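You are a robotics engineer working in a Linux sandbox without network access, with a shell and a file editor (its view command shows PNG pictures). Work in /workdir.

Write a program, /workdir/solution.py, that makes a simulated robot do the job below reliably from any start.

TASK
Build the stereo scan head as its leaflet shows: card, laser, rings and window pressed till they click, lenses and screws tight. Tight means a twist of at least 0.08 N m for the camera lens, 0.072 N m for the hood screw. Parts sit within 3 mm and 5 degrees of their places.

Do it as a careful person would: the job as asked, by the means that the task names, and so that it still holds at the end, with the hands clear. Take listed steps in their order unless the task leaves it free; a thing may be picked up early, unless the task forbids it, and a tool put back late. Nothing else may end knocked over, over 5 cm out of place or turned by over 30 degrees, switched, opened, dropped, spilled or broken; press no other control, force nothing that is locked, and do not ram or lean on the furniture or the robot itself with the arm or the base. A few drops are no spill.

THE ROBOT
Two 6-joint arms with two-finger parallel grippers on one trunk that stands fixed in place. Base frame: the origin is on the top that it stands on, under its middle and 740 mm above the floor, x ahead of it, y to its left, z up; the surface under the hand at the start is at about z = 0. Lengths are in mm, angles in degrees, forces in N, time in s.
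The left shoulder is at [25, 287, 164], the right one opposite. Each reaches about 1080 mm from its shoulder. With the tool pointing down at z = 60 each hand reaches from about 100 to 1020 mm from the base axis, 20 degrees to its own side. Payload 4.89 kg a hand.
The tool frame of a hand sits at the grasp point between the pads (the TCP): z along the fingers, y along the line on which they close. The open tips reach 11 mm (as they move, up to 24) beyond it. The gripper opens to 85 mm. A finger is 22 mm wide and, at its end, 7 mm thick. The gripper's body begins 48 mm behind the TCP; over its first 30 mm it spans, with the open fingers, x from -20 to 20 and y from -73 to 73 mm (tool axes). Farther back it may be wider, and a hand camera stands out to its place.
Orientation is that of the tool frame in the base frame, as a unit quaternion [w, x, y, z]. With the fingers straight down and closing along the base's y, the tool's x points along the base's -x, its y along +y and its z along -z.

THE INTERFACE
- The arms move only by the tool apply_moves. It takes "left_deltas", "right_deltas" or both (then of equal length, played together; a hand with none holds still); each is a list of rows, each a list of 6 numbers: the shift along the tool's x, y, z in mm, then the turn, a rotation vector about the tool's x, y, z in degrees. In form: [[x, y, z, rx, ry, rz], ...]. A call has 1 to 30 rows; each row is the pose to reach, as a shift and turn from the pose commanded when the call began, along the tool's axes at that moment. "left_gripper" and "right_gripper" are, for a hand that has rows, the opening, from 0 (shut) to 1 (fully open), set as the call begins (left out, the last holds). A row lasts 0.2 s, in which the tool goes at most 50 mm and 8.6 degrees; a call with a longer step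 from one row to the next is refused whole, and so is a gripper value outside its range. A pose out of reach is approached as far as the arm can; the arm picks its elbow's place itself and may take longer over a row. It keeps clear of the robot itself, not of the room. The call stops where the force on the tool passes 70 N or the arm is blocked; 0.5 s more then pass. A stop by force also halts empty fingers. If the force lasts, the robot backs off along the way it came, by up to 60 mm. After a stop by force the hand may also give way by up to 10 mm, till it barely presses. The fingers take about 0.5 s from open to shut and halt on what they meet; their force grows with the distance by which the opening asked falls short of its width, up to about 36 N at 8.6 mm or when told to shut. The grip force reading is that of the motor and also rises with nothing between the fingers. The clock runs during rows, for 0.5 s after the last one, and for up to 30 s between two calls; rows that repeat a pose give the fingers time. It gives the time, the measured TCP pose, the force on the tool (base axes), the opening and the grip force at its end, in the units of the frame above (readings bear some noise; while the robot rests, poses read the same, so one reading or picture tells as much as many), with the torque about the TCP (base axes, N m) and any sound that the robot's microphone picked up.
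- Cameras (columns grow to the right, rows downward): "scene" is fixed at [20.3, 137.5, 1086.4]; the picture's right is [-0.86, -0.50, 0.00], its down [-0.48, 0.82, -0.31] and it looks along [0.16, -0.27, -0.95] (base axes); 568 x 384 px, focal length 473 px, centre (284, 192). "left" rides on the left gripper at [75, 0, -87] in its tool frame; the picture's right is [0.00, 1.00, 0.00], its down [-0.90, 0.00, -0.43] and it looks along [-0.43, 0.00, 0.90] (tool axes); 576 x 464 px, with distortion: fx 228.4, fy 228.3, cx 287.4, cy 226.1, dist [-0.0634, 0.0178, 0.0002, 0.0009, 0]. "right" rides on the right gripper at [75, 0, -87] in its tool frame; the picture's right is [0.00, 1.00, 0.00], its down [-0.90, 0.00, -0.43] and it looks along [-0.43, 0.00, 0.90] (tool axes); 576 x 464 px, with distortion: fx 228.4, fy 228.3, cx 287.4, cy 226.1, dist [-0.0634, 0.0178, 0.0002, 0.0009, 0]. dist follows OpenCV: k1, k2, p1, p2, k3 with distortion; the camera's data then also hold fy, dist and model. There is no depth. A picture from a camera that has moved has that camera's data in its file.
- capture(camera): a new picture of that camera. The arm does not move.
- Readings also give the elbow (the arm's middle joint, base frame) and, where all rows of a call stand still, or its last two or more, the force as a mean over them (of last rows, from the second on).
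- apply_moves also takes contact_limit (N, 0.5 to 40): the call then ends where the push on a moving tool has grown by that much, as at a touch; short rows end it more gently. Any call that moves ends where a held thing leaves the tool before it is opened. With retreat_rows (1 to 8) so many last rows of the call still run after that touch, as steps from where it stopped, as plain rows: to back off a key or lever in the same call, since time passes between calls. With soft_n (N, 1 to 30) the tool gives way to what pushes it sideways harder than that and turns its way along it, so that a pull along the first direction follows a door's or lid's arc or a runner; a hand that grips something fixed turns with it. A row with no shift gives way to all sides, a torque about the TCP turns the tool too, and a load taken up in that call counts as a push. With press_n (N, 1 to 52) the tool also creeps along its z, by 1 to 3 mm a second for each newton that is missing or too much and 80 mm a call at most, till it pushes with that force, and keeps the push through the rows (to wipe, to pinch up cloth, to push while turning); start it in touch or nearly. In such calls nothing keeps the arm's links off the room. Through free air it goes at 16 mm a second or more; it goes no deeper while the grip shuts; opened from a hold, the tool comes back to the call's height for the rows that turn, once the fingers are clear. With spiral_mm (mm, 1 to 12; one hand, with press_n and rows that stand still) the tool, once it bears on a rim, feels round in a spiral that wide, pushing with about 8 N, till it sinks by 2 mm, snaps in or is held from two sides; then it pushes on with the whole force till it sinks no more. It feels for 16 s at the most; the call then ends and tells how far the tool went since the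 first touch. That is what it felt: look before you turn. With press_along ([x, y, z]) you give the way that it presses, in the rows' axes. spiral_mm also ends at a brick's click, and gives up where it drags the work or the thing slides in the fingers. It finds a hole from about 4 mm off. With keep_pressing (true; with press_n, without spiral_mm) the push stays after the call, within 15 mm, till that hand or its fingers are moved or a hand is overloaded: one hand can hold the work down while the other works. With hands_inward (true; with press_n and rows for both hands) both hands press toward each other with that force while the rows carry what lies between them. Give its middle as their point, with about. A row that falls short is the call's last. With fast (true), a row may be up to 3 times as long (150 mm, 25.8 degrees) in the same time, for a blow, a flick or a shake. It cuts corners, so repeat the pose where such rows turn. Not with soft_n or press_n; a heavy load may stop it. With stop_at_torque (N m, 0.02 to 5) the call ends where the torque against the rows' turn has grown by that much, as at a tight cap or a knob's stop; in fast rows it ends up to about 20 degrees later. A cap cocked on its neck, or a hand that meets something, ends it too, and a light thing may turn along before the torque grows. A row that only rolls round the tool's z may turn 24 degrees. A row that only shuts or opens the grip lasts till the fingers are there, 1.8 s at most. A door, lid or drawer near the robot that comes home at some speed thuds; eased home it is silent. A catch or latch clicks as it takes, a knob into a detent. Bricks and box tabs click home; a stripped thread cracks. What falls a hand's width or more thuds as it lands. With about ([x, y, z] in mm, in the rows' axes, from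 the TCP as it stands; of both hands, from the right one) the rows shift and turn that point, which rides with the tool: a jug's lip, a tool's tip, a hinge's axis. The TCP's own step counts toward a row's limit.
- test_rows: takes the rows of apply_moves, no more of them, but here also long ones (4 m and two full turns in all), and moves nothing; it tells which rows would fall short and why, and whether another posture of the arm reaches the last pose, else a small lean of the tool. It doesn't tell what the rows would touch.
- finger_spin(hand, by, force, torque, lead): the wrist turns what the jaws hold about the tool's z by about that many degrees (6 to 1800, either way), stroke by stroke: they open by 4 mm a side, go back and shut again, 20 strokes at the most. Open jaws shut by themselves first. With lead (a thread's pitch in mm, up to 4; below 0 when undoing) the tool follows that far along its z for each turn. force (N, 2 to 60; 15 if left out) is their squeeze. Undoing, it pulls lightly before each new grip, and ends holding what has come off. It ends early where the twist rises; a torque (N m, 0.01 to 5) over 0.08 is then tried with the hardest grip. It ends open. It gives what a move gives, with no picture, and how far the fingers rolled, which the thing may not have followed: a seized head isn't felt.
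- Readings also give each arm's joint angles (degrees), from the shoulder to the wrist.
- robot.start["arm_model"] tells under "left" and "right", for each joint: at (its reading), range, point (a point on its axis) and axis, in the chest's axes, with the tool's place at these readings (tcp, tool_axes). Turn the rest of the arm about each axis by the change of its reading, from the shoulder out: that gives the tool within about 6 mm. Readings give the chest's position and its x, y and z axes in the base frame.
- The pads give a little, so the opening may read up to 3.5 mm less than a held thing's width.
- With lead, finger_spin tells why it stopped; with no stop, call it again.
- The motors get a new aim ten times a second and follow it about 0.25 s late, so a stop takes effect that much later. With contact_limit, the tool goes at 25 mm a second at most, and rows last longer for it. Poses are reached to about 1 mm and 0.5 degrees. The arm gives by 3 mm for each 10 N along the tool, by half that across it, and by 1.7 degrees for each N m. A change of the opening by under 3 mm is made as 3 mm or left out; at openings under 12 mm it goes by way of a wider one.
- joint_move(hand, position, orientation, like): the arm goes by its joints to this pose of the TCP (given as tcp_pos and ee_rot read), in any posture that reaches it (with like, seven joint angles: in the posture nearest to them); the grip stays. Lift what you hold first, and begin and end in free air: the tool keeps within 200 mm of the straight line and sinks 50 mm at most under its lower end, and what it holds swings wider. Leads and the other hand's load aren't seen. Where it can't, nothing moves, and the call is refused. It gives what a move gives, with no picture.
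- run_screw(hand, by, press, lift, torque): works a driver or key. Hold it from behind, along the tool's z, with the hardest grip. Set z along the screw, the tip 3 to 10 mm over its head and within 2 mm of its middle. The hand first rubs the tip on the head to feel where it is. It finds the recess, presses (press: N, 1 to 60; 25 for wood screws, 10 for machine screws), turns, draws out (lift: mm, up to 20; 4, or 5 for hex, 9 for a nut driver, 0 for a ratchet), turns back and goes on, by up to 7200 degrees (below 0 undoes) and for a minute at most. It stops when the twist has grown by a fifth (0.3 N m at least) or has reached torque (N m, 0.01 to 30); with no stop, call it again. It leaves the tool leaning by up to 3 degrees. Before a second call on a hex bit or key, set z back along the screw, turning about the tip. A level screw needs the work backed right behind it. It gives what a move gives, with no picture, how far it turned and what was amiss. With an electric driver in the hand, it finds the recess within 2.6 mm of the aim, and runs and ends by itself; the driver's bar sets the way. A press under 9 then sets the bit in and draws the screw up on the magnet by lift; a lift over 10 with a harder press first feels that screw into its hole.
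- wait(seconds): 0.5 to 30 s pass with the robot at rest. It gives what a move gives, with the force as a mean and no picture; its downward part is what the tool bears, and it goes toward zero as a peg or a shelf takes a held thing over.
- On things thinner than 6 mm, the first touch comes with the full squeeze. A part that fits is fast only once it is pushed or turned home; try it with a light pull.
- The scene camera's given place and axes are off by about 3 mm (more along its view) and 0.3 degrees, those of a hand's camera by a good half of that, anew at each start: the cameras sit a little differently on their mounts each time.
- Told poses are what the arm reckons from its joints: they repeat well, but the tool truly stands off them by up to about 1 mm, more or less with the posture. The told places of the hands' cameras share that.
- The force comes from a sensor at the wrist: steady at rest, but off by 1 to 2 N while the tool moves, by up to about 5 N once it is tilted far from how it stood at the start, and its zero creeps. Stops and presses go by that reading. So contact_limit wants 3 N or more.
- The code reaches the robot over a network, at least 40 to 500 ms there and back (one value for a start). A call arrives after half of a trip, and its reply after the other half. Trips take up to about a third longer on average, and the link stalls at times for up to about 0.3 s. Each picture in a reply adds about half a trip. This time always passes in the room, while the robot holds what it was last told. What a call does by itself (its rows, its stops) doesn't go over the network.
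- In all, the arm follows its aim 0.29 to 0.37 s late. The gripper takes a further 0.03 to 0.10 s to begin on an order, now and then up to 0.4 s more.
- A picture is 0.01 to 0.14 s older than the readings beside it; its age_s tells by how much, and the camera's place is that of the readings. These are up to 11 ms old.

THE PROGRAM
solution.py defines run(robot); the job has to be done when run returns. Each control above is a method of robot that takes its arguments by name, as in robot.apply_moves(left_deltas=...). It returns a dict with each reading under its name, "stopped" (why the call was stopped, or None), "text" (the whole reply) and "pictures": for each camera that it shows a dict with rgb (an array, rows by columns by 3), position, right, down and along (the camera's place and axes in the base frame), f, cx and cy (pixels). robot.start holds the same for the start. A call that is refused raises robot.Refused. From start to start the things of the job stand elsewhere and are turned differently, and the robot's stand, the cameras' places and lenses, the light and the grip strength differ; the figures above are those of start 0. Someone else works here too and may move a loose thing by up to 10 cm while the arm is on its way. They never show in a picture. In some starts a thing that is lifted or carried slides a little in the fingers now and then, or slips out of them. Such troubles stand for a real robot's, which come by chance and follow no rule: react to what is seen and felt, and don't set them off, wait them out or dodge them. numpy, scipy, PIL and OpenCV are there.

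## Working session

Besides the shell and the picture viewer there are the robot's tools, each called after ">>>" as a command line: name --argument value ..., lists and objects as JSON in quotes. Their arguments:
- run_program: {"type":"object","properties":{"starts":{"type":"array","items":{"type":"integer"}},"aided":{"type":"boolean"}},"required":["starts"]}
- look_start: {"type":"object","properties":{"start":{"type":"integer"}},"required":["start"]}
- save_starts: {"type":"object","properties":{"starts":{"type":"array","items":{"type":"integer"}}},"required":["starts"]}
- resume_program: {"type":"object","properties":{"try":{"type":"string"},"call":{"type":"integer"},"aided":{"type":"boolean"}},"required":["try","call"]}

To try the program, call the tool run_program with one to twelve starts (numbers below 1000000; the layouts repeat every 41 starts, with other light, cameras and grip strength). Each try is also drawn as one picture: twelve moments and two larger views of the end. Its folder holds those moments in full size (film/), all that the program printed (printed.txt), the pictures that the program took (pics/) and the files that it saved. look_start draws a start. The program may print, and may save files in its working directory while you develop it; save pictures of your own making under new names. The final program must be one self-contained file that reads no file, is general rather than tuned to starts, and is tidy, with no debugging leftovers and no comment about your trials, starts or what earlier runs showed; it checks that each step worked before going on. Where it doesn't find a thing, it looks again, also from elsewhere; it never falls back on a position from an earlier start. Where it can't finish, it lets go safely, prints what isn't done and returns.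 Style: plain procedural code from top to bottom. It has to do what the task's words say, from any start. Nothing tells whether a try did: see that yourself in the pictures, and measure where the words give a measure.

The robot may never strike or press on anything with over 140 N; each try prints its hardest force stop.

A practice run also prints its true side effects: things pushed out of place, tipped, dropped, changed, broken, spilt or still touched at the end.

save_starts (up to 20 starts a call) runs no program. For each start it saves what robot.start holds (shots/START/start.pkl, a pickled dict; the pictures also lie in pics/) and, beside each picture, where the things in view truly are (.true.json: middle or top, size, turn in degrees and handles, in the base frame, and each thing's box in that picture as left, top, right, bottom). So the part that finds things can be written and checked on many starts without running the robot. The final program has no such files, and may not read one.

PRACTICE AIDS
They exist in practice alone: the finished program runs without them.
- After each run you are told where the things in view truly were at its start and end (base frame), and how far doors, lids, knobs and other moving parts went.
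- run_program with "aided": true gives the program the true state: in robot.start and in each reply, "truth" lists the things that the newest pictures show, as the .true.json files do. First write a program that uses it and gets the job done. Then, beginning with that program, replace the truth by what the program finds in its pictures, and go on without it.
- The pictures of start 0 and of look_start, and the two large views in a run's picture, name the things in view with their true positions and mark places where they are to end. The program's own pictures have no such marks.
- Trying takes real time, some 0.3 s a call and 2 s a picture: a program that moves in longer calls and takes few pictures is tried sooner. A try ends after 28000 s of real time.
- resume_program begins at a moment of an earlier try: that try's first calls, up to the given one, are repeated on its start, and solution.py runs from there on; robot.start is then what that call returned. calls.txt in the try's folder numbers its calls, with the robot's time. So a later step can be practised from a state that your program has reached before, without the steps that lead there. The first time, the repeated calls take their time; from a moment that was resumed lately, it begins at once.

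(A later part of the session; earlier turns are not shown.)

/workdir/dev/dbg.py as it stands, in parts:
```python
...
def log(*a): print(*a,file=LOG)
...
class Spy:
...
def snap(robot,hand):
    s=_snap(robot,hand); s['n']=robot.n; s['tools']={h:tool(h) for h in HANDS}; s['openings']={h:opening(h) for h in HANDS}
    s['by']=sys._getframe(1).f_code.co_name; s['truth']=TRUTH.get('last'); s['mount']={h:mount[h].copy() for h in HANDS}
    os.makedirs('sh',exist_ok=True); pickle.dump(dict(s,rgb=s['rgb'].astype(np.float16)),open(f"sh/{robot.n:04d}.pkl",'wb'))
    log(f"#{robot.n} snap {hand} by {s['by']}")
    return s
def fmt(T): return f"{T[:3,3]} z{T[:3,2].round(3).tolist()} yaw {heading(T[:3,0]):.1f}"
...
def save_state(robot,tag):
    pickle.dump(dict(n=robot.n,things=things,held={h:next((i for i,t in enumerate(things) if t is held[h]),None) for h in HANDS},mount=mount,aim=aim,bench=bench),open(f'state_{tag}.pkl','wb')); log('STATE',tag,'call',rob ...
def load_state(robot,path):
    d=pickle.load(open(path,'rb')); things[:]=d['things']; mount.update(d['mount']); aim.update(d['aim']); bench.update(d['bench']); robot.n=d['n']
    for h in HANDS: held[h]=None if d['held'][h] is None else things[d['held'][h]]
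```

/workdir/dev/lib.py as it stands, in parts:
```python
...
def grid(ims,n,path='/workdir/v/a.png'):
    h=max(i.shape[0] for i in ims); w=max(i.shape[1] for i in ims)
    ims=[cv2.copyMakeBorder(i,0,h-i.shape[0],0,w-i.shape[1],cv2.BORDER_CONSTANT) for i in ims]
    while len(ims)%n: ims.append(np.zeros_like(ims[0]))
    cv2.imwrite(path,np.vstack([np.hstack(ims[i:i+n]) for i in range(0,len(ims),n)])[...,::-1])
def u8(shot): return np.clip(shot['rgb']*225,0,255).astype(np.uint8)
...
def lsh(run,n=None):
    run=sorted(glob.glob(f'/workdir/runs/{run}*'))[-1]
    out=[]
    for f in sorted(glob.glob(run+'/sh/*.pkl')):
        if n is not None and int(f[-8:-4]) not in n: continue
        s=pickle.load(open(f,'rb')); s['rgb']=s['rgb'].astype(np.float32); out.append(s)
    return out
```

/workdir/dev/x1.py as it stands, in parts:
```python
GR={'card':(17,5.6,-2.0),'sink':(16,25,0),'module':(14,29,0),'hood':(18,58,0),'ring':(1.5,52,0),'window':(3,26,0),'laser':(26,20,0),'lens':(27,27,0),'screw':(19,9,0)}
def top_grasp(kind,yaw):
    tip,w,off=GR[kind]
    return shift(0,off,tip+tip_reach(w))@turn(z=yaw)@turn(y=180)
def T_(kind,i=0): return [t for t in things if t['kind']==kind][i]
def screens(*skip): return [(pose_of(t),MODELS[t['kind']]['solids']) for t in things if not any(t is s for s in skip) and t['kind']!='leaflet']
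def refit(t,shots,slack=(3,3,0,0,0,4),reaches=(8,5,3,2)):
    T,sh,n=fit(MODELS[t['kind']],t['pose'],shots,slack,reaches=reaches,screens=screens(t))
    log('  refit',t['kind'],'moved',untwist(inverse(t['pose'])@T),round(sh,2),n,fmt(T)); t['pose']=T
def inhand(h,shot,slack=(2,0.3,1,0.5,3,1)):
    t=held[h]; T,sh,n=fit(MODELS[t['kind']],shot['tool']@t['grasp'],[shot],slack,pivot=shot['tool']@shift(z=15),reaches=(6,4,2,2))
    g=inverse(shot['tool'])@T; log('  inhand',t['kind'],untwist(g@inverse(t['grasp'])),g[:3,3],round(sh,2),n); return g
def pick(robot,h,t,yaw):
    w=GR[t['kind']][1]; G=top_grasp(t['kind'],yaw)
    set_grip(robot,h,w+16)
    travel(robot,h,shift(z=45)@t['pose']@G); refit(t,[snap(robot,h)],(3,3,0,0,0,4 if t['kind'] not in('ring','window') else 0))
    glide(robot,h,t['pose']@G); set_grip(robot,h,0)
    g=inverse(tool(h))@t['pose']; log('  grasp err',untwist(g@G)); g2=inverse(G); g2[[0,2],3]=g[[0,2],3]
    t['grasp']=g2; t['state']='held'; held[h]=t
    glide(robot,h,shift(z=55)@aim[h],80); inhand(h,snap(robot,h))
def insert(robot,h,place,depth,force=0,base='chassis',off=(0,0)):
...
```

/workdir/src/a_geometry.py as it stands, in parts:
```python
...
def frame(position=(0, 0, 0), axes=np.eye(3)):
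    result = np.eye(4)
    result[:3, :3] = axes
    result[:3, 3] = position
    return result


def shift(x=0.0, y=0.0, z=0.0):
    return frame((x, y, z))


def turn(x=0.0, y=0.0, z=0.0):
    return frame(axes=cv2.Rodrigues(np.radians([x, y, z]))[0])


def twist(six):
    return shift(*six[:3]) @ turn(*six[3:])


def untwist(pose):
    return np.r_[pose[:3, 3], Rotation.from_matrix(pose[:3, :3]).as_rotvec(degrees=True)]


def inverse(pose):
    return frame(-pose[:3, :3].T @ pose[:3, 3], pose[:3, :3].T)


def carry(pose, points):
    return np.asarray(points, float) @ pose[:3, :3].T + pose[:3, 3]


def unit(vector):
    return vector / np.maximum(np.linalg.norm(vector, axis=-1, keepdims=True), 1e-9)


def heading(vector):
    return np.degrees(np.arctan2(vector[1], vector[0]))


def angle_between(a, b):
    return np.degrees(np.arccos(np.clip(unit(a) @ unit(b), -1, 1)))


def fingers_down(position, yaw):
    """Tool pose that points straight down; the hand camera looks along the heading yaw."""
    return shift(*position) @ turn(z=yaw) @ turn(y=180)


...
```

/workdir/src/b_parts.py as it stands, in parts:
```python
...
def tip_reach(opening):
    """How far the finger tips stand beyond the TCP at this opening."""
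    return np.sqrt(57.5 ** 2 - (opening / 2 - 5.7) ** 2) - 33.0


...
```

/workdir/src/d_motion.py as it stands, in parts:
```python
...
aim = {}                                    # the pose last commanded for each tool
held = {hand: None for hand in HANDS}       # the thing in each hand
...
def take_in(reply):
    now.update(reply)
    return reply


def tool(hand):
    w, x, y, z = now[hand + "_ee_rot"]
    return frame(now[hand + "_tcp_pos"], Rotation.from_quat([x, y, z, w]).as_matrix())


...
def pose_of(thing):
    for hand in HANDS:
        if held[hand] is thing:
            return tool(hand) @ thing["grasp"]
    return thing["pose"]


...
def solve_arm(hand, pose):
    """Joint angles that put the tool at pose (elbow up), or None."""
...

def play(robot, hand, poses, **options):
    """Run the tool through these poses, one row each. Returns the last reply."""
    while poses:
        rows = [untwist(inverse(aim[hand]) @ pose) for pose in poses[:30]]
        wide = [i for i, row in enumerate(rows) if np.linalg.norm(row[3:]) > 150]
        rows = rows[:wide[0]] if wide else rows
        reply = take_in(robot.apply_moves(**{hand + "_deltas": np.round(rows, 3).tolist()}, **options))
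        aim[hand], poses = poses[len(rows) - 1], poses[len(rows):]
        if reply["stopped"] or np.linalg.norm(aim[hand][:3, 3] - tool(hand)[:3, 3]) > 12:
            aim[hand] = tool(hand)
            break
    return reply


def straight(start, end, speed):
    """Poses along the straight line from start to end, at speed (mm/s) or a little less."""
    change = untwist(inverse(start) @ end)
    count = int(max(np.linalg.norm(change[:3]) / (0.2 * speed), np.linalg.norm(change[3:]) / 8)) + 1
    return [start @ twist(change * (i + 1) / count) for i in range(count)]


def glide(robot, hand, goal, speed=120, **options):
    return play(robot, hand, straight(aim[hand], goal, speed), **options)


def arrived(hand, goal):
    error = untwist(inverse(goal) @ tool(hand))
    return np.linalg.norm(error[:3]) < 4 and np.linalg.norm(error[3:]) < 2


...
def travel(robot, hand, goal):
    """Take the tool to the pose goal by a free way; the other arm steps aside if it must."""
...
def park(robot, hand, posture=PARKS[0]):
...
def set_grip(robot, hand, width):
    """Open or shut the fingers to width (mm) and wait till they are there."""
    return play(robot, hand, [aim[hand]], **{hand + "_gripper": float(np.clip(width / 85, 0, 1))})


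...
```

View /workdir/start0/pics/000_left.png

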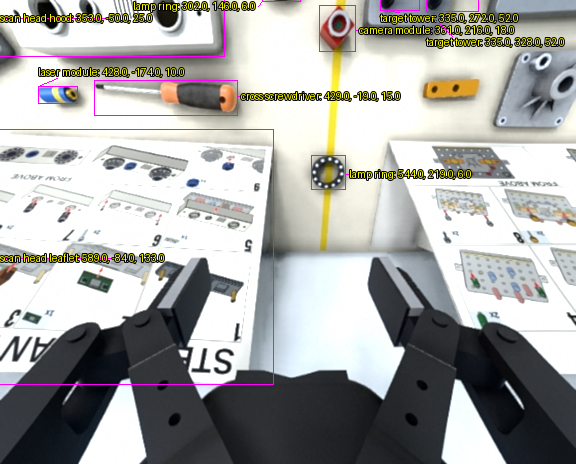

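```bash
cd /workdir && ls runs/007_start8 runs/007_start8/film v && cat runs/007_start8/printed.txt | head -20; python3 -c "
import json
for c in ['scene','left','right']:
    for t in json.load(open(f'shots/8/pics/000_{c}.true.json'))['things']: print(c,t)
" | cut -c1-300 | head -50
```

```text
runs/007_start8:
calls.txt
film
film.png
log.txt
pics
printed.txt
sh
solution.py
state_cal.pkl
state_mod.pkl
state_sink.pkl

runs/007_start8/film:
00_0s.png
01_13s.png
02_24s.png
03_48s.png
04_60s.png
05_72s.png
06_84s.png
07_105s.png
08_118s.png
09_148s.png
10_167s.png
11_182s.png

v:
a.png
b.png
s0.png
s6.png
scene {'name': 'scan head chassis', 'centre': [320.0, -96.0, 23.0], 'size': [234.0, 58.0, 46.0], 'yaw': -91.0, 'tilt': 0, 'foot_top_z': [0.0, 46.0], 'box': [241, 204, 328, 239]}
scene {'name': 'copper heat sink', 'centre': [88.0, -236.0, 17.0], 'size': [25.0, 25.0, 34.0], 'yaw': 144.0, 'tilt': 0, 'foot_top_z': [0.0, 34.0], 'box': [349, 285, 363, 299]}
scene {'name': 'camera module', 'centre': [248.0, 71.0, 18.0], 'size': [29.0, 29.0, 36.0], 'yaw': -16.0, 'tilt': 0, 'foot_top_z': [0.0, 36.0], 'box': [223, 251, 235, 265]}
scene {'name': 'camera module', 'centre': [191.0, -19.0, 18.0], 'size': [29.0, 29.0, 36.0], 'yaw': 64.0, 'tilt': 0, 'foot_top_z': [0.0, 36.0], 'box': [260, 264, 273, 279]}
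scene {'name': 'scan head hood', 'centre': [405.0, -100.0, 25.0], 'size': [234.0, 58.0, 49.0], 'yaw': -87.0, 'tilt': 0, 'foot_top_z': [0.0, 49.0], 'box': [236, 169, 323, 213]}
scene {'name': 'circuit card', 'centre': [435.0, -304.0, 22.0], 'size': [80.0, 6.0, 37.0], 'yaw': -89.0, 'tilt': 2, 'foot_top_z': [4.0, 41.0], 'box': [333, 161, 362, 170]}
scene {'name': 'laser module', 'centre': [500.0, -240.0, 10.0], 'size': [20.0, 20.0, 42.0], 'yaw': 157.0, 'tilt': 90, 'foot_top_z': [0.0, 20.0], 'box': [316, 145, 324, 160]}
scene {'name': 'camera lens', 'centre': [279.0, -256.0, 13.0], 'size': [27.0, 27.0, 41.0], 'yaw': 112.0, 'tilt': 87, 'foot_top_z': [-1.0, 28.0], 'box': [337, 214, 353, 229]}
scene {'name': 'camera lens', 'centre': [116.0, -101.0, 13.0], 'size': [27.0, 27.0, 41.0], 'yaw': -50.0, 'tilt': 87, 'foot_top_z': [-1.0, 28.0], 'box': [294, 285, 310, 302]}
scene {'name': 'hood screw', 'centre': [526.0, -360.0, 3.0], 'size': [9.0, 9.0, 26.0], 'yaw': -134.0, 'tilt': 83, 'foot_top_z': [-3.0, 10.0]}
scene {'name': 'lamp ring', 'centre': [535.0, 195.0, 6.0], 'size': [52.0, 52.0, 12.0], 'yaw': -47.0, 'tilt': 0, 'foot_top_z': [0.0, 12.0], 'box': [159, 163, 178, 181]}
scene {'name': 'hood screw', 'centre': [511.0, -300.0, 3.0], 'size': [9.0, 9.0, 26.0], 'yaw': -179.0, 'tilt': 83, 'foot_top_z': [-4.0, 10.0]}
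scene {'name': 'lamp ring', 'centre': [128.0, 69.0, 6.0], 'size': [52.0, 52.0, 12.0], 'yaw': 146.0, 'tilt': 0, 'foot_top_z': [0.0, 12.0], 'box': [228, 292, 248, 313]}
scene {'name': 'laser window', 'centre': [246.0, -193.0, 8.0], 'size': [27.0, 27.0, 15.0], 'yaw': -149.0, 'tilt': 0, 'foot_top_z': [0.0, 15.0], 'box': [320, 234, 330, 245]}
scene {'name': 'scan head leaflet', 'centre': [642.0, -100.0, 133.0], 'size': [420.0, 193.0, 265.0], 'yaw': -90.0, 'tilt': 0, 'foot_top_z': [0.0, 265.0], 'box': [173, 37, 339, 162]}
scene {'name': 'cross screwdriver', 'centre': [496.0, -64.0, 15.0], 'size': [204.0, 34.0, 31.0], 'yaw': -82.0, 'tilt': 0, 'foot_top_z': [0.0, 31.0], 'handles': [[488.0, -8.0, 15.0]], 'box': [225, 155, 294, 181]}
left {'name': 'scan head chassis', 'centre': [320.0, -96.0, 23.0], 'size': [234.0, 58.0, 46.0], 'yaw': -91.0, 'tilt': 0, 'foot_top_z': [0.0, 46.0], 'box': [120, 23, 309, 82]}
left {'name': 'copper heat sink', 'centre': [88.0, -236.0, 17.0], 'size': [25.0, 25.0, 34.0], 'yaw': 144.0, 'tilt': 0, 'foot_top_z': [0.0, 34.0]}
left {'name': 'camera module', 'centre': [248.0, 71.0, 18.0], 'size': [29.0, 29.0, 36.0], 'yaw': -16.0, 'tilt': 0, 'foot_top_z': [0.0, 36.0], 'box': [335, -15, 366, 3]}
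left {'name': 'camera module', 'centre': [191.0, -19.0, 18.0], 'size': [29.0, 29.0, 36.0], 'yaw': 64.0, 'tilt': 0, 'foot_top_z': [0.0, 36.0]}
left {'name': 'scan head hood', 'centre': [405.0, -100.0, 25.0], 'size': [234.0, 58.0, 49.0], 'yaw': -87.0, 'tilt': 0, 'foot_top_z': [0.0, 49.0], 'box': [125, 92, 305, 149]}
left {'name': 'circuit card', 'centre': [435.0, -304.0, 22.0], 'size': [80.0, 6.0, 37.0], 'yaw': -89.0, 'tilt': 2, 'foot_top_z': [4.0, 41.0], 'box': [55, 142, 120, 149]}
left {'name': 'laser module', 'centre': [500.0, -240.0, 10.0], 'size': [20.0, 20.0, 42.0], 'yaw': 157.0, 'tilt': 90, 'foot_top_z': [0.0, 20.0], 'box': [138, 171, 155, 198]}
left {'name': 'camera lens', 'centre': [279.0, -256.0, 13.0], 'size': [27.0, 27.0, 41.0], 'yaw': 112.0, 'tilt': 87, 'foot_top_z': [-1.0, 28.0], 'box': [63, -5, 109, 35]}
left {'name': 'camera lens', 'centre': [116.0, -101.0, 13.0], 'size': [27.0, 27.0, 41.0], 'yaw': -50.0, 'tilt': 87, 'foot_top_z': [-1.0, 28.0]}
left {'name': 'hood screw', 'centre': [526.0, -360.0, 3.0], 'size': [9.0, 9.0, 26.0], 'yaw': -134.0, 'tilt': 83, 'foot_top_z': [-3.0, 10.0], 'box': [80, 192, 95, 205]}
left {'name': 'lamp ring', 'centre': [535.0, 195.0, 6.0], 'size': [52.0, 52.0, 12.0], 'yaw': -47.0, 'tilt': 0, 'foot_top_z': [0.0, 12.0], 'box': [387, 189, 419, 219]}
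left {'name': 'hood screw', 'centre': [511.0, -300.0, 3.0], 'size': [9.0, 9.0, 26.0], 'yaw': -179.0, 'tilt': 83, 'foot_top_z': [-4.0, 10.0], 'box': [108, 186, 124, 195]}
left {'name': 'lamp ring', 'centre': [128.0, 69.0, 6.0], 'size': [52.0, 52.0, 12.0], 'yaw': 146.0, 'tilt': 0, 'foot_top_z': [0.0, 12.0]}
left {'name': 'laser window', 'centre': [246.0, -193.0, 8.0], 'size': [27.0, 27.0, 15.0], 'yaw': -149.0, 'tilt': 0, 'foot_top_z': [0.0, 15.0], 'box': [124, -14, 149, -2]}
left {'name': 'scan head leaflet', 'centre': [642.0, -100.0, 133.0], 'size': [420.0, 193.0, 265.0], 'yaw': -90.0, 'tilt': 0, 'foot_top_z': [0.0, 265.0], 'box': [41, 209, 390, 437]}
left {'name': 'cross screwdriver', 'centre': [496.0, -64.0, 15.0], 'size': [204.0, 34.0, 31.0], 'yaw': -82.0, 'tilt': 0, 'foot_top_z': [0.0, 31.0], 'handles': [[488.0, -8.0, 15.0]], 'box': [192, 164, 316, 190]}
right {'name': 'scan head chassis', 'centre': [320.0, -96.0, 23.0], 'size': [234.0, 58.0, 46.0], 'yaw': -91.0, 'tilt': 0, 'foot_top_z': [0.0, 46.0], 'box': [498, -24, 601, 5]}
right {'name': 'copper heat sink', 'centre': [88.0, -236.0, 17.0], 'size': [25.0, 25.0, 34.0], 'yaw': 144.0, 'tilt': 0, 'foot_top_z': [0.0, 34.0]}
right {'name': 'camera module', 'centre': [248.0, 71.0, 18.0], 'size': [29.0, 29.0, 36.0], 'yaw': -16.0, 'tilt': 0, 'foot_top_z': [0.0, 36.0]}
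right {'name': 'camera module', 'centre': [191.0, -19.0, 18.0], 'size': [29.0, 29.0, 36.0], 'yaw': 64.0, 'tilt': 0, 'foot_top_z': [0.0, 36.0]}
right {'name': 'scan head hood', 'centre': [405.0, -100.0, 25.0], 'size': [234.0, 58.0, 49.0], 'yaw': -87.0, 'tilt': 0, 'foot_top_z': [0.0, 49.0], 'box': [468, 16, 596, 89]}
right {'name': 'circuit card', 'centre': [435.0, -304.0, 22.0], 'size': [80.0, 6.0, 37.0], 'yaw': -89.0, 'tilt': 2, 'foot_top_z': [4.0, 41.0], 'box': [385, 75, 457, 87]}
right {'name': 'laser module', 'centre': [500.0, -240.0, 10.0], 'size': [20.0, 20.0, 42.0], 'yaw': 157.0, 'tilt': 90, 'foot_top_z': [0.0, 20.0], 'box': [431, 117, 461, 149]}
right {'name': 'camera lens', 'centre': [279.0, -256.0, 13.0], 'size': [27.0, 27.0, 41.0], 'yaw': 112.0, 'tilt': 87, 'foot_top_z': [-1.0, 28.0]}
right {'name': 'camera lens', 'centre': [116.0, -101.0, 13.0], 'size': [27.0, 27.0, 41.0], 'yaw': -50.0, 'tilt': 87, 'foot_top_z': [-1.0, 28.0]}
right {'name': 'hood screw', 'centre': [526.0, -360.0, 3.0], 'size': [9.0, 9.0, 26.0], 'yaw': -134.0, 'tilt': 83, 'foot_top_z': [-3.0, 10.0], 'box': [356, 142, 370, 157]}
right {'name': 'lamp ring', 'centre': [535.0, 195.0, 6.0], 'size': [52.0, 52.0, 12.0], 'yaw': -47.0, 'tilt': 0, 'foot_top_z': [0.0, 12.0]}
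right {'name': 'hood screw', 'centre': [511.0, -300.0, 3.0], 'size': [9.0, 9.0, 26.0], 'yaw': -179.0, 'tilt': 83, 'foot_top_z': [-4.0, 10.0], 'box': [394, 135, 412, 147]}
right {'name': 'lamp ring', 'centre': [128.0, 69.0, 6.0], 'size': [52.0, 52.0, 12.0], 'yaw': 146.0, 'tilt': 0, 'foot_top_z': [0.0, 12.0]}
right {'name': 'laser window', 'centre': [246.0, -193.0, 8.0], 'size': [27.0, 27.0, 15.0], 'yaw': -149.0, 'tilt': 0, 'foot_top_z': [0.0, 15.0]}
right {'name': 'scan head leaflet', 'centre': [642.0, -100.0, 133.0], 'size': [420.0, 193.0, 265.0], 'yaw': -90.0, 'tilt': 0, 'foot_top_z': [0.0, 265.0], 'box': [372, 162, 593, 402]}
right {'name': 'cross screwdriver', 'centre': [496.0, -64.0, 15.0], 'size': [204.0, 34.0, 31.0], 'yaw': -82.0, 'tilt': 0, 'foot_top_z': [0.0, 31.0], 'handles': [[488.0, -8.0, 15.0]], 'box': [488, 117, 590, 143]}
```

```bash
cd /workdir && cat > dev/x2.py <<'EOF'
SIDE={'laser':(9,20,4),'lens':(10,23.5,5),'screw':(2,5,0.6)}   # pad centre along the axis, width, tip height over the table
GR['laser']=(29,20,0); GR['screw']=(22.6,9,0)
def side_grasp(t):
    c,w,tip=SIDE[t['kind']]; p=carry(t['pose'],(0,0,c))
    return fingers_down((p[0],p[1],tip+tip_reach(w)),heading(-t['pose'][:3,2]))
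def pick_side(robot,h,t):
    c,w,tip=SIDE[t['kind']]
    set_grip(robot,h,w+18)
    travel(robot,h,shift(z=50)@side_grasp(t)); s=snap(robot,h)
    T,sh,n=fit(MODELS[t['kind']],t['pose'],[s],(3,3,0,0,0,6),pivot=shift(*carry(t['pose'],(0,0,18))),reaches=(8,5,3,2),screens=screens(t)); log('  refit',T[:3,3]-t['pose'][:3,3],angle_between(T[:3,2],t['pose'][:3,2]),sh,n); t['pose']=T
    glide(robot,h,shift(z=6)@side_grasp(t)); glide(robot,h,side_grasp(t),20,contact_limit=4); set_grip(robot,h,0)
    g=inverse(tool(h))@t['pose']; g[1,3]=0
    t['grasp']=g; t['state']='held'; held[h]=t
    glide(robot,h,shift(z=55)@aim[h],80); inhand(h,snap(robot,h))
def handover(robot,a,M=(330,0,170)):
    b=OTHER[a]; t=held[a]; s=1 if a=='left' else -1; kind=t['kind']
    A=fingers_down(M,90*s)@turn(y=-45)
    P=A@t['grasp']
    zb=-P[:3,2]; xb=unit(np.array([-1.0,0,0])-zb*(-zb[0])); 
    tip,w,_=GR[kind]
    B=frame(carry(P,(0,0,tip+tip_reach(w))),np.c_[xb,np.cross(zb,xb),zb])
    if solve_arm(b,B) is None: B=B@turn(z=180)
    log('A',fmt(A),solve_arm(a,A),'B',fmt(B),solve_arm(b,B))
    set_grip(robot,b,w+14)
    travel(robot,a,A); travel(robot,b,B@shift(z=-50)); snap(robot,b); snap(robot,a)
    r=robot.test_rows(**{b+'_deltas':[[0,0,z,0,0,0] for z in (20,30,40,45,50,55)]}); log(r['text'])
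    glide(robot,b,B@shift(z=-15)); snap(robot,b); glide(robot,b,B,25,contact_limit=5); log('  err',untwist(inverse(B)@tool(b))); snap(robot,b); snap(robot,a)
    P=pose_of(t); set_grip(robot,b,0); snap(robot,b); set_grip(robot,a,SIDE[kind][1]+14)
    held[a]=None; held[b]=t; t['grasp']=inverse(top_grasp(kind,0))
    glide(robot,b,aim[b]@shift(z=-50)); inhand(b,snap(robot,b)); snap(robot,a)
EOF
cat > solution.py <<'EOF'
exec(open('/workdir/dev/dbg.py').read()); exec(open('/workdir/dev/x1.py').read()); exec(open('/workdir/dev/x2.py').read())
def run(robot):
    robot=Spy(robot); take_in(robot.start); load_state(robot,'/workdir/runs/007_start8/state_mod.pkl')
    park(robot,'left')
    pick_side(robot,'right',T_('laser')); handover(robot,'right'); save_state(robot,'laser_held')
    insert(robot,'left',shift(*LASER_AT,6)@turn(z=90),8,25); save_state(robot,'laser')
    pick(robot,'left',T_('hood'),0); insert(robot,'left',shift(0,0,6),40); save_state(robot,'hood')
EOF
python3 - <<'EOF'
exec(open('/workdir/dev/lib.py').read())
for s,a in((1,'left'),(-1,'right')):
    A=fingers_down((330,0,170),90*s)@turn(y=-45); print(A.round(2),solve_arm(a,A))
EOF
tail -3 runs/007_start8/calls.txt | cut -c1-200
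```

```text
[[ -0.    -1.     0.   330.  ]
 [ -0.71   0.     0.71   0.  ]
 [ -0.71   0.    -0.71 170.  ]
 [  0.     0.     0.     1.  ]] [ 53.55  26.8   84.05  72.04 114.84 152.42]
[[ -0.     1.     0.   330.  ]
 [  0.71   0.    -0.71   0.  ]
 [ -0.71   0.    -0.71 170.  ]
 [  0.     0.     0.     1.  ]] [ 53.55  26.8   84.05  72.04 114.84 152.42]
103 180.3 s apply_moves
104 181.8 s apply_moves
105 182.0 s capture
```

```bash
cd /workdir && sed -i "s/heading(-t\['pose'\]\[:3,2\]))/heading(t['pose'][:3,2]))/; s/fingers_down(M,90\*s)/fingers_down(M,-90*s)/" dev/x2.py && python3 - <<'EOF'
exec(open('/workdir/dev/lib.py').read())
for s,a in((1,'left'),(-1,'right')):
    A=fingers_down((330,0,170),-90*s)@turn(y=-45); print(A.round(2),solve_arm(a,A))
EOF
```

```text
[[ -0.     1.     0.   330.  ]
 [  0.71   0.    -0.71   0.  ]
 [ -0.71   0.    -0.71 170.  ]
 [  0.     0.     0.     1.  ]] [ 21.27  -3.4  139.24 155.78  48.78 -61.17]
[[ -0.    -1.     0.   330.  ]
 [ -0.71   0.     0.71   0.  ]
 [ -0.71   0.    -0.71 170.  ]
 [  0.     0.     0.     1.  ]] [ 21.27  -3.4  139.24 155.78  48.78 -61.17]
```

>>> resume_program --try "007_start8" --call 105

```text
start 8: the program ran to its end; ended at 277 s after 64 calls; force stops 0; side effects: none; picture: runs/008_start8/film.png
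truly, at the start (base frame, mm): scan head chassis middle [320.0, -96.0, 23.0], turned -91.0 degrees; copper heat sink middle [88.0, -236.0, 17.0], turned 144.0 degrees; camera module middle [248.0, 71.0, 18.0], turned -16.0 degrees; camera module middle [191.0, -19.0, 18.0], turned 64.0 degrees; scan head hood middle [405.0, -100.0, 25.0], turned -87.0 degrees; circuit card middle [435.0, -304.0, 22.0], turned -89.0 degrees; laser module middle [500.0, -240.0, 10.0], turned 157.0 degrees; camera lens middle [279.0, -256.0, 13.0], turned 112.0 degrees; camera lens middle [116.0, -101.0, 13.0], turned -50.0 degrees; hood screw middle [526.0, -360.0, 3.0], turned -134.0 degrees; lamp ring middle [535.0, 195.0, 6.0], turned -47.0 degrees; hood screw middle [511.0, -300.0, 3.0], turned -179.0 degrees; lamp ring middle [128.0, 69.0, 6.0], turned 146.0 degrees; laser window middle [246.0, -193.0, 8.0], turned -149.0 degrees; scan head leaflet middle [642.0, -100.0, 133.0], turned -90.0 degrees; cross screwdriver middle [496.0, -64.0, 15.0], turned -82.0 degrees
truly, at the end (base frame, mm): scan head chassis middle [321.0, -96.0, 23.0], turned -91.0 degrees; camera module middle [323.0, -28.0, 24.0], turned -91.0 degrees; camera module middle [320.0, -164.0, 24.0], turned -1.0 degrees; scan head hood middle [321.0, -96.0, 31.0], turned -91.0 degrees; laser module middle [316.0, -116.0, 27.0], turned -94.0 degrees; camera lens middle [279.0, -256.0, 13.0], turned 112.0 degrees; camera lens middle [116.0, -101.0, 13.0], turned -50.0 degrees; hood screw middle [526.0, -360.0, 3.0], turned -134.0 degrees; lamp ring middle [535.0, 195.0, 6.0], turned -47.0 degrees; hood screw middle [511.0, -300.0, 3.0], turned -179.0 degrees; lamp ring middle [128.0, 69.0, 6.0], turned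 146.0 degrees; laser window middle [246.0, -193.0, 8.0], turned -149.0 degrees; cross screwdriver middle [496.0, -64.0, 15.0], turned -82.0 degrees; card and screw holder middle [411.0, -304.0, 8.0], turned -89.0 degrees; scan head leaflet middle [642.0, -100.0, 133.0], turned -90.0 degrees; thumb screw middle [323.0, 222.0, 39.0], turned -90.0 degrees
```

```bash
cd /workdir && cut -c1-260 runs/008_start8/log.txt | sed 's/left_mean force[^|]*| right_mean force: \[[^]]*\]//' ; python3 - <<'EOF'
exec(open('/workdir/dev/lib.py').read())
S=lsh('008'); S=[s for s in S if s['by']=='handover']
grid([cv2.resize(u8(s)[100:330,150:430],None,fx=1.5,fy=1.5,interpolation=cv2.INTER_CUBIC) for s in S],4)
EOF
```

```text
#106 187.9 apply_moves {'left_deltas': 25} l:[428.6, 516.6, 465.5] F[-0.2, 0.0, -0.2] w34.8  
#107 190.1 apply_moves {'right_deltas': 1, 'right_gripper': 0.4470588235294118} r:[-218.4, -736.1, 591.0] F[0.6, 0.2, -0.3] w38.0  
#108 195.2 apply_moves {'right_deltas': 21} r:[303.7, -879.9, 366.6] F[0.2, 0.6, -0.3] w38.0  
#109 196.4 apply_moves {'right_deltas': 2} r:[303.6, -879.7, 396.9] F[0.3, 0.7, -0.1] w38.0  
#110 201.7 apply_moves {'right_deltas': 22} r:[539.4, -303.2, 152.9] F[0.4, -0.2, -0.7] w38.0  
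#111 203.4 apply_moves {'right_deltas': 4} r:[509.8, -243.1, 80.9] F[0.1, 0.3, 0.4] w38.0  
#112 snap right by pick_side
  refit [-0.98  0.26  0.  ] 0.5385348807188253 0.6836203869093548 88
#113 205.0 apply_moves {'right_deltas': 2} r:[509.3, -243.3, 37.4] F[-0.1, 0.1, 0.3] w38.0  
#114 206.2 apply_moves {'right_deltas': 2, 'contact_limit': 4} r:[509.3, -243.2, 31.3] F[-0.1, 0.7, 0.5] w38.0  
#115 207.5 apply_moves {'right_deltas': 1, 'right_gripper': 0.0} r:[509.3, -243.2, 31.1] F[0.0, 0.4, 0.5] w20.0  
#116 209.1 apply_moves {'right_deltas': 4} r:[509.0, -243.4, 86.1] F[0.2, 0.8, -0.9] w20.0  
#117 snap right by pick_side
  inhand laser [-2.15 -0.    0.16  0.    1.56  0.  ] [ 8.47 -0.   21.03] 1.0 16
A [330.   0. 170.] z[0.0, 0.707, -0.707] yaw -90.0 [ 21.27  -3.4  139.24 155.78  48.78 -61.17] B [329.98  45.35 185.87] z[0.0, -0.703, -0.711] yaw -180.0 [ 13.85 -12.69 141.13 141.78  46.97  19.14]
#118 210.5 apply_moves {'left_deltas': 1, 'left_gripper': 0.4} l:[428.7, 516.3, 465.6] F[-0.3, 0.2, -0.1] w34.8  
#119 214.1 apply_moves {'right_deltas': 14} r:[327.8, 0.1, 172.3] F[-1.6, -0.2, -0.4] w20.0  
#120 218.2 apply_moves {'left_deltas': 16} l:[329.1, 81.1, 220.9] F[-1.2, -0.3, 0.5] w34.8  
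#121 snap left by handover
#122 snap right by handover
every row is in reach
#124 220.3 apply_moves {'left_deltas': 2} l:[329.2, 56.1, 196.4] F[-1.1, -0.5, 0.0] w34.8  
#125 snap left by handover
#126 222.2 apply_moves {'left_deltas': 4, 'contact_limit': 5} l:[328.8, 45.4, 185.5] F[-1.2, -0.9, -0.1] w34.8  
  err [ 1.18  0.3   0.22  0.    0.09 -0.15]
#127 snap left by handover
#128 snap right by handover
#129 224.1 apply_moves {'left_deltas': 1, 'left_gripper': 0.0} l:[328.7, 45.2, 186.2] F[-1.7, -1.9, 2.7] w20.0  
#130 snap left by handover
#131 225.6 apply_moves {'right_deltas': 1, 'right_gripper': 0.4} r:[328.2, 0.7, 172.6] F[-1.4, 0.0, -0.3] w34.4  
#132 227.1 apply_moves {'left_deltas': 3} l:[329.0, 81.1, 221.4] F[-1.0, -0.4, -0.3] w20.0  
#133 snap left by handover
  inhand laser [ 1.03 -0.06 -0.04  0.19 -0.99  0.01] [ 0.1  -0.24 53.3 ] 0.74 48
#134 snap right by handover
STATE laser_held call 134
#135 232.8 apply_moves {'right_deltas': 21} r:[427.9, -516.1, 468.8] F[0.3, 0.4, 0.0] w34.4  
#136 235.6 apply_moves {'left_deltas': 10} l:[315.9, -115.9, 102.4] F[-0.1, -0.3, -0.9] w20.0  
#137 snap left by insert
  inhand laser [ 0.36 -0.19 -0.01  0.36 -0.08  0.  ] [ 0.29 -0.53 53.33] 0.76 49
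  refit chassis moved [ 0.11 -0.06  0.    0.    0.    0.03] 0.89 267 [320.88 -96.42   0.  ] z[0.0, 0.0, 1.0] yaw -91.3
#138 237.0 apply_moves {'left_deltas': 1} l:[316.2, -116.1, 79.4] F[-0.8, -0.5, -0.7] w20.0  
#139 238.5 apply_moves {'left_deltas': 3} l:[316.1, -115.9, 69.0] F[-0.7, 0.1, -0.6] w20.0  
  err [-0.33  0.42  9.66]
#140 snap left by insert
#141 240.5 apply_moves {'left_deltas': 6, 'contact_limit': 4} l:[316.4, -115.8, 65.3] F[-0.1, 0.3, 0.3] w20.0 stopped in row 5 (left hand): the force on the tool changed by as much as was asked; the commanded pose now lies on the row's line, as far along as th
  err [-0.03  0.52  5.96]
#142 snap left by insert
#143 243.7 apply_moves {'left_deltas': 10, 'press_n': 25} l:[317.4, -116.6, 58.3] F[-1.6, 5.2, 26.0] w20.0  | heard: snap 
  err [ 0.97 -0.28 -1.04]
#144 244.9 wait {'seconds': 0.5} l:[317.4, -116.6, 58.3] F[-1.3, 5.0, 25.6] w20.0 r:[428.0, -516.0, 468.7] F[0.8, 0.6, -0.3] w34.4  
#145 snap left by insert
#146 247.3 apply_moves {'left_deltas': 1, 'left_gripper': 0.3058823529411765} l:[317.5, -116.6, 58.4] F[0.2, -0.1, 0.3] w26.4  
#147 248.7 apply_moves {'left_deltas': 3} l:[316.3, -115.9, 97.6] F[-0.5, -0.2, -0.3] w26.4  
#148 snap left by insert
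  refit chassis moved [-0.01 -0.03  0.    0.    0.   -0.03] 0.98 242 [320.85 -96.41   0.  ] z[0.0, 0.0, 1.0] yaw -91.3
  refit laser moved [-0.   -0.27  0.72  0.    0.   -0.  ] 0.64 66 [ 316.38 -116.58    6.72] z[0.0, 0.0, 1.0] yaw -1.3
STATE laser call 148
#149 250.5 apply_moves {'left_deltas': 1, 'left_gripper': 0.8705882352941177} l:[316.3, -116.0, 97.5] F[-0.6, -0.4, -0.3] w74.8  
#150 254.2 apply_moves {'left_deltas': 14} l:[403.7, -100.1, 71.8] F[-0.7, -0.3, -0.2] w74.8  
#151 255.4 apply_moves {'left_deltas': 2} l:[403.7, -99.7, 101.9] F[-0.6, -0.3, -0.5] w74.8  
#152 256.9 apply_moves {'left_deltas': 3} l:[405.1, -99.7, 82.0] F[-0.4, -0.2, -0.5] w74.8  
#153 snap left by pick
  refit hood moved [ 0.88 -0.14  0.    0.    0.   -0.29] 0.92 252 [ 404.91 -100.88    0.  ] z[0.0, 0.0, 1.0] yaw -87.3
#154 258.5 apply_moves {'left_deltas': 2} l:[405.3, -100.2, 37.2] F[-0.6, -0.4, -0.2] w74.8  
#155 260.4 apply_moves {'left_deltas': 1, 'left_gripper': 0.0} l:[405.1, -100.1, 37.6] F[-0.2, 0.0, -0.6] w58.0  
  grasp err [-0.77 -0.23  0.03 -0.24 -0.09  0.04]
#156 262.0 apply_moves {'left_deltas': 4} l:[404.8, -100.4, 92.3] F[-0.4, -0.5, -1.8] w58.0  
#157 snap left by pick
  inhand hood [ 0.4   0.01 -1.3  -0.11  0.73 -0.21] [ 0.05  0.08 36.3 ] 0.95 201
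#158 264.2 apply_moves {'left_deltas': 5} l:[321.6, -95.3, 118.6] F[-0.2, -0.5, -1.3] w58.0  
#159 snap left by insert
  inhand hood [ 0.33 -0.14 -0.46 -0.25  0.82 -0.34] [ 0.04  0.03 37.14] 0.94 204
  refit chassis moved [0. 0. 0. 0. 0. 0.] 0.0 0 [320.85 -96.41   0.  ] z[0.0, 0.0, 1.0] yaw -91.3
#160 265.6 apply_moves {'left_deltas': 1} l:[320.9, -95.3, 95.5] F[-0.4, -0.3, -1.1] w58.0  
#161 266.8 apply_moves {'left_deltas': 2} l:[321.1, -95.0, 85.8] F[-0.4, -0.6, -1.1] w58.0  
  err [ 0.23  0.58 42.2 ]
#162 snap left by insert
#163 272.4 apply_moves {'left_deltas': 22, 'contact_limit': 4} l:[321.3, -95.8, 43.3] F[-0.7, 0.1, 0.3] w58.0  
  err [ 0.43 -0.22 -0.3 ]
#164 snap left by insert
#165 273.8 wait {'seconds': 0.5} l:[321.2, -95.8, 43.3] F[-0.9, 0.1, 0.4] w58.0 r:[428.1, -516.0, 468.6] F[0.8, 0.5, 0.2] w34.4  
#166 snap left by insert
#167 275.4 apply_moves {'left_deltas': 1, 'left_gripper': 0.7529411764705882} l:[321.1, -95.4, 42.2] F[-0.6, -0.2, -0.2] w64.4  
#168 276.8 apply_moves {'left_deltas': 3} l:[320.8, -95.2, 92.3] F[0.0, -0.4, -0.4] w64.4  
#169 snap left by insert
  refit chassis moved [0. 0. 0. 0. 0. 0.] 0.0 0 [320.85 -96.41   0.  ] z[0.0, 0.0, 1.0] yaw -91.3
  refit hood moved [0.02 0.26 0.02 0.   0.   0.06] 0.95 258 [321.11 -96.43   6.02] z[0.0, 0.0, 1.0] yaw -91.3
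STATE hood call 169
```

View /workdir/v/a.png

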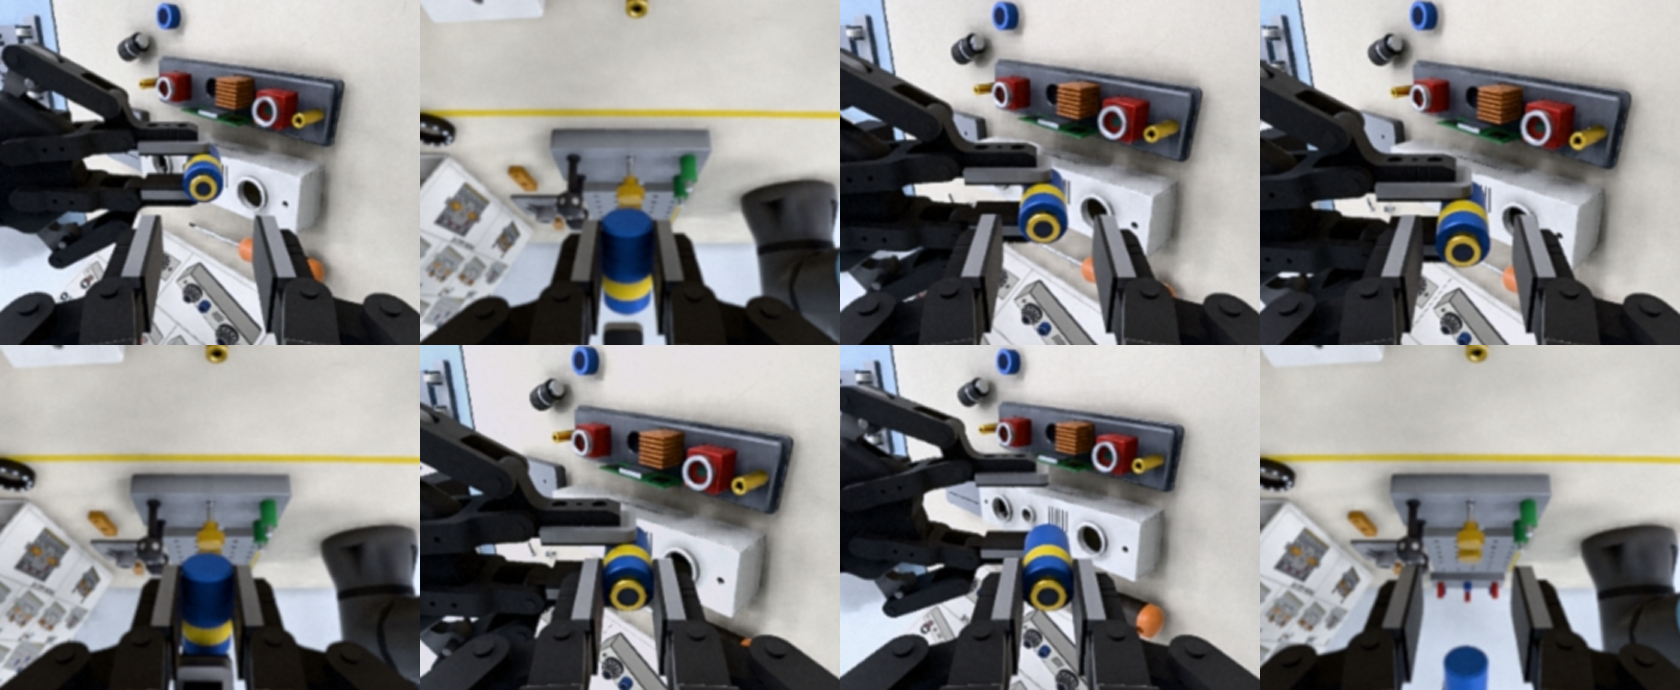

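```bash
cd /workdir && python3 - <<'EOF'
import re
s=open('src/d_motion.py').read()
old=s[s.index('def play('):s.index('def straight(')]
new='''def play(robot, hand, poses, **options):
    """Run the tool through these poses, one row each. Returns the last reply."""
    while poses:
        rows = [untwist(inverse(aim[hand]) @ pose) for pose in poses[:30]]
        wide = [i for i, row in enumerate(rows) if np.linalg.norm(row[3:]) > 150]
        rows = rows[:wide[0]] if wide else rows
        reply = take_in(robot.apply_moves(**{hand + "_deltas": np.round(rows, 3).tolist()}, **options))
        aim[hand], poses = poses[len(rows) - 1], poses[len(rows):]
        error = untwist(inverse(aim[hand]) @ tool(hand))
        aim[hand] = aim[hand] @ twist(error - np.clip(error, -PLAY, PLAY))
        if reply["stopped"] or np.linalg.norm(error[:3]) > 15:
            break
    return reply


'''
s=s.replace(old,new)
s=s.replace('''def play(robot''','''PLAY = np.array([0.45, 0.45, 0.45, 0.25, 0.25, 0.25])   # how far a tool may rest from its aim


def play(robot''',1)
s=s.replace('''    return np.linalg.norm(error[:3]) < 4 and np.linalg.norm(error[3:]) < 2''','''    return np.linalg.norm(error[:3]) < 8 and np.linalg.norm(error[3:]) < 2''')
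open('src/d_motion.py','w').write(s)
EOF
cat >> dev/x2.py <<'EOF'
def screw_in(robot,h,place,lead,torque,depth,by=1800):
    t=held[h]; C=T_('hood'); G=inverse(t['grasp'])
    travel(robot,h,shift(z=depth+20)@C['pose']@place@G); s=snap(robot,h); inhand(h,s); refit(C,[s],(2,2,0,0,0,2),(4,3,2))
    goal=C['pose']@place@G
    glide(robot,h,shift(z=depth+3)@goal,40); log('  err',tool(h)[:3,3]-goal[:3,3]); snap(robot,h)
    r=glide(robot,h,shift(z=-1)@goal,12,contact_limit=4); log('  err',tool(h)[:3,3]-goal[:3,3]); snap(robot,h)
    if tool(h)[2,3]-goal[2,3]>depth-2:
        r=play(robot,h,[aim[h]]*3,press_n=6,spiral_mm=3); aim[h]=tool(h); log('  err',tool(h)[:3,3]-goal[:3,3]); snap(robot,h)
    return goal
EOF
cat > solution.py <<'EOF'
exec(open('/workdir/dev/dbg.py').read()); exec(open('/workdir/dev/x1.py').read()); exec(open('/workdir/dev/x2.py').read())
def run(robot):
    robot=Spy(robot); take_in(robot.start); load_state(robot,'/workdir/runs/008_start8/state_hood.pkl')
    for h in HANDS: aim[h]=tool(h)
    park(robot,'left')
    pick_side(robot,'right',T_('screw',1)); handover(robot,'right'); save_state(robot,'screw_held')
    goal=screw_in(robot,'left',shift(SCREW_X,0,HOOD_TOP-22),0.8,0.1,22); save_state(robot,'screw_in')
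    h='left'
    for i in range(3):
        r=take_in(robot.finger_spin(hand=h,by=1800,lead=0.8,torque=0.1)); aim[h]=tool(h); log('  err',tool(h)[:3,3]-goal[:3,3]); snap(robot,h)
        if r['stopped']: break
    glide(robot,h,shift(z=40)@aim[h]); snap(robot,h)
EOF
```

```text
(no output)
```

>>> resume_program --try "008_start8" --call 169

```text
start 8: the program ran to its end; ended at 332 s after 37 calls; force stops 0; side effects: none; picture: runs/009_start8/film.png
truly, at the start (base frame, mm): scan head chassis middle [320.0, -96.0, 23.0], turned -91.0 degrees; copper heat sink middle [88.0, -236.0, 17.0], turned 144.0 degrees; camera module middle [248.0, 71.0, 18.0], turned -16.0 degrees; camera module middle [191.0, -19.0, 18.0], turned 64.0 degrees; scan head hood middle [405.0, -100.0, 25.0], turned -87.0 degrees; circuit card middle [435.0, -304.0, 22.0], turned -89.0 degrees; laser module middle [500.0, -240.0, 10.0], turned 157.0 degrees; camera lens middle [279.0, -256.0, 13.0], turned 112.0 degrees; camera lens middle [116.0, -101.0, 13.0], turned -50.0 degrees; hood screw middle [526.0, -360.0, 3.0], turned -134.0 degrees; lamp ring middle [535.0, 195.0, 6.0], turned -47.0 degrees; hood screw middle [511.0, -300.0, 3.0], turned -179.0 degrees; lamp ring middle [128.0, 69.0, 6.0], turned 146.0 degrees; laser window middle [246.0, -193.0, 8.0], turned -149.0 degrees; scan head leaflet middle [642.0, -100.0, 133.0], turned -90.0 degrees; cross screwdriver middle [496.0, -64.0, 15.0], turned -82.0 degrees
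truly, at the end (base frame, mm): scan head chassis middle [321.0, -96.0, 23.0], turned -91.0 degrees; camera module middle [323.0, -28.0, 24.0], turned -91.0 degrees; camera module middle [320.0, -164.0, 24.0], turned -1.0 degrees; scan head hood middle [321.0, -96.0, 31.0], turned -91.0 degrees; laser module middle [316.0, -116.0, 27.0], turned -94.0 degrees; camera lens middle [279.0, -256.0, 13.0], turned 112.0 degrees; camera lens middle [116.0, -101.0, 13.0], turned -50.0 degrees; hood screw middle [526.0, -360.0, 3.0], turned -134.0 degrees; lamp ring middle [535.0, 195.0, 6.0], turned -47.0 degrees; hood screw middle [529.0, -315.0, 3.0], turned -103.0 degrees; lamp ring middle [128.0, 69.0, 6.0], turned 146.0 degrees; laser window middle [246.0, -193.0, 8.0], turned -149.0 degrees; card and screw holder middle [411.0, -304.0, 8.0], turned -89.0 degrees; cross screwdriver middle [496.0, -64.0, 15.0], turned -82.0 degrees; scan head leaflet middle [642.0, -100.0, 133.0], turned -90.0 degrees; roller middle [323.0, -615.0, 27.0], turned 0.0 degrees
```

```bash
cd /workdir && cat > dev/lg <<'EOF'
#!/bin/bash
d=$(ls -d /workdir/runs/$1* | tail -1)
sed 's/left_mean force[^|]*| right_mean force: \[[^]]*\]//; s/apply_moves //; s/_deltas//; s/: the force on the tool changed by as much as was asked; the commanded.*/ TOUCH/; s/STOP:stopped in row.*//' $d/log.txt | cut -c1-${2:-240}
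EOF
chmod +x dev/lg; dev/lg 009 400; python3 - <<'EOF'
exec(open('/workdir/dev/lib.py').read())
S=lsh('009'); print([s['n'] for s in S])
grid([cv2.resize(u8(s)[130:290,210:370],None,fx=2,fy=2,interpolation=cv2.INTER_CUBIC) for s in S[:10]],5)
EOF
```

```text
#170 282.6 {'left': 23} l:[431.0, 515.1, 467.5] F[-0.4, -0.1, -0.5] w64.4  
#171 283.9 {'right': 1, 'right_gripper': 0.27058823529411763} r:[427.9, -516.0, 468.6] F[0.6, 0.6, -0.3] w23.6  
#172 287.7 {'right': 15} r:[500.9, -299.6, 75.0] F[0.7, 0.7, -0.2] w23.6  
#173 snap right by pick_side
  refit [-0.39 -0.93  0.  ] 0.39712855555550075 0.05612071217461065 44
#174 289.3 {'right': 2} r:[499.9, -301.9, 31.1] F[0.4, 0.4, 0.3] w23.6  
#175 290.5 {'right': 2, 'contact_limit': 4} r:[500.0, -300.5, 25.0] F[0.5, 0.6, 0.6] w23.6  
#176 292.0 {'right': 1, 'right_gripper': 0.0} r:[500.0, -300.5, 24.9] F[0.2, 0.7, 0.0] w0.0  
#177 293.6 {'right': 4} r:[500.4, -300.6, 80.0] F[0.2, 0.5, -0.7] w0.0  
#178 snap right by pick_side
  inhand screw [-0. -0.  0. -0.  0.  0.] [ 2.26  0.   23.49] 0.0 0
A [330.   0. 170.] z[0.0, 0.707, -0.707] yaw -90.0 [ 21.27  -3.4  139.24 155.78  48.78 -61.17] B [330.05  43.92 188.95] z[-0.001, -0.614, -0.789] yaw 180.0 [ 17.79 -12.75 137.17 137.73  54.19  22.08]
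#179 296.2 {'left': 1, 'left_gripper': 0.27058823529411763} l:[431.0, 515.1, 467.5] F[-0.4, -0.1, -0.4] w22.8  
#180 300.3 {'right': 16} r:[329.1, -0.0, 169.7] F[-1.2, 0.3, 0.0] w0.0  
#181 305.4 {'right': 21} r:[430.4, -515.6, 467.2] F[0.0, 1.1, -0.8] w0.0  
#182 309.4 {'left': 16} l:[330.1, 75.3, 228.6] F[-1.2, -0.1, 0.0] w22.8  
#183 snap left by handover
#184 snap right by handover
every row is in reach
#186 311.5 {'left': 2} l:[330.3, 53.1, 200.5] F[-1.3, -0.3, 0.0] w22.8  
#187 snap left by handover
#188 313.2 {'left': 3, 'contact_limit': 5} l:[330.2, 44.1, 188.9] F[-1.4, 0.5, -0.1] w22.8  
  err [-0.15  0.17 -0.06  0.14  0.05 -0.04]
#189 snap left by handover
#190 snap right by handover
#191 315.1 {'left': 1, 'left_gripper': 0.0} l:[330.1, 44.1, 189.0] F[-1.3, 0.4, 0.2] w0.0  
#192 snap left by handover
#193 316.6 {'right': 1, 'right_gripper': 0.2235294117647059} r:[430.7, -515.4, 467.0] F[-0.2, 0.7, -0.9] w18.8  
#194 318.1 {'left': 3} l:[330.4, 74.9, 228.3] F[-1.4, -0.8, -0.3] w0.0  
#195 snap left by handover
  inhand screw [ 0.  0. -0. -0. -0.  0.] [ 0.    0.   47.09] 0.0 6
#196 snap right by handover
STATE screw_held call 196
#197 322.8 {'left': 16} l:[318.6, -200.2, 116.4] F[-0.5, 0.2, -0.2] w0.0  
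#198 snap left by screw_in
  inhand screw [-0.  0. -0. -0.  0. -0.] [-0.    0.   47.09] 0.0 4
  refit hood moved [-0.31 -0.02  0.    0.    0.   -0.06] 0.99 169 [321.09 -96.12   6.02] z[0.0, 0.0, 1.0] yaw -91.3
#199 324.5 {'left': 3} l:[318.7, -200.1, 99.3] F[-0.3, -0.5, 0.2] w0.0  
  err [-0.01 -0.01 24.89]
#200 snap left by screw_in
#201 327.9 {'left': 11, 'contact_limit': 4} l:[318.9, -200.0, 73.2] F[-0.2, 0.0, 0.1] w0.0  
  err [ 0.19  0.09 -1.21]
#202 snap left by screw_in
STATE screw_in call 202
#203 330.5 finger_spin {'hand': 'left', 'by': 1800, 'lead': 0.8, 'torque': 0.1} l:[318.9, -200.0, 73.3] F[-0.3, -0.2, 0.1] w0.0  | fingers rolled: 0.0 | strokes: 0 | stopped: the jaws are shut, and hold nothing STOP:the jaws are shut, and hold nothing
  err [ 0.19  0.09 -1.11]
#204 snap left by run
#205 332.1 {'left': 2} l:[318.6, -200.0, 113.2] F[-0.2, -0.2, -0.7] w0.0  
#206 snap left by run
[173, 178, 183, 184, 187, 189, 190, 192, 195, 196, 198, 200, 202, 204, 206]
```

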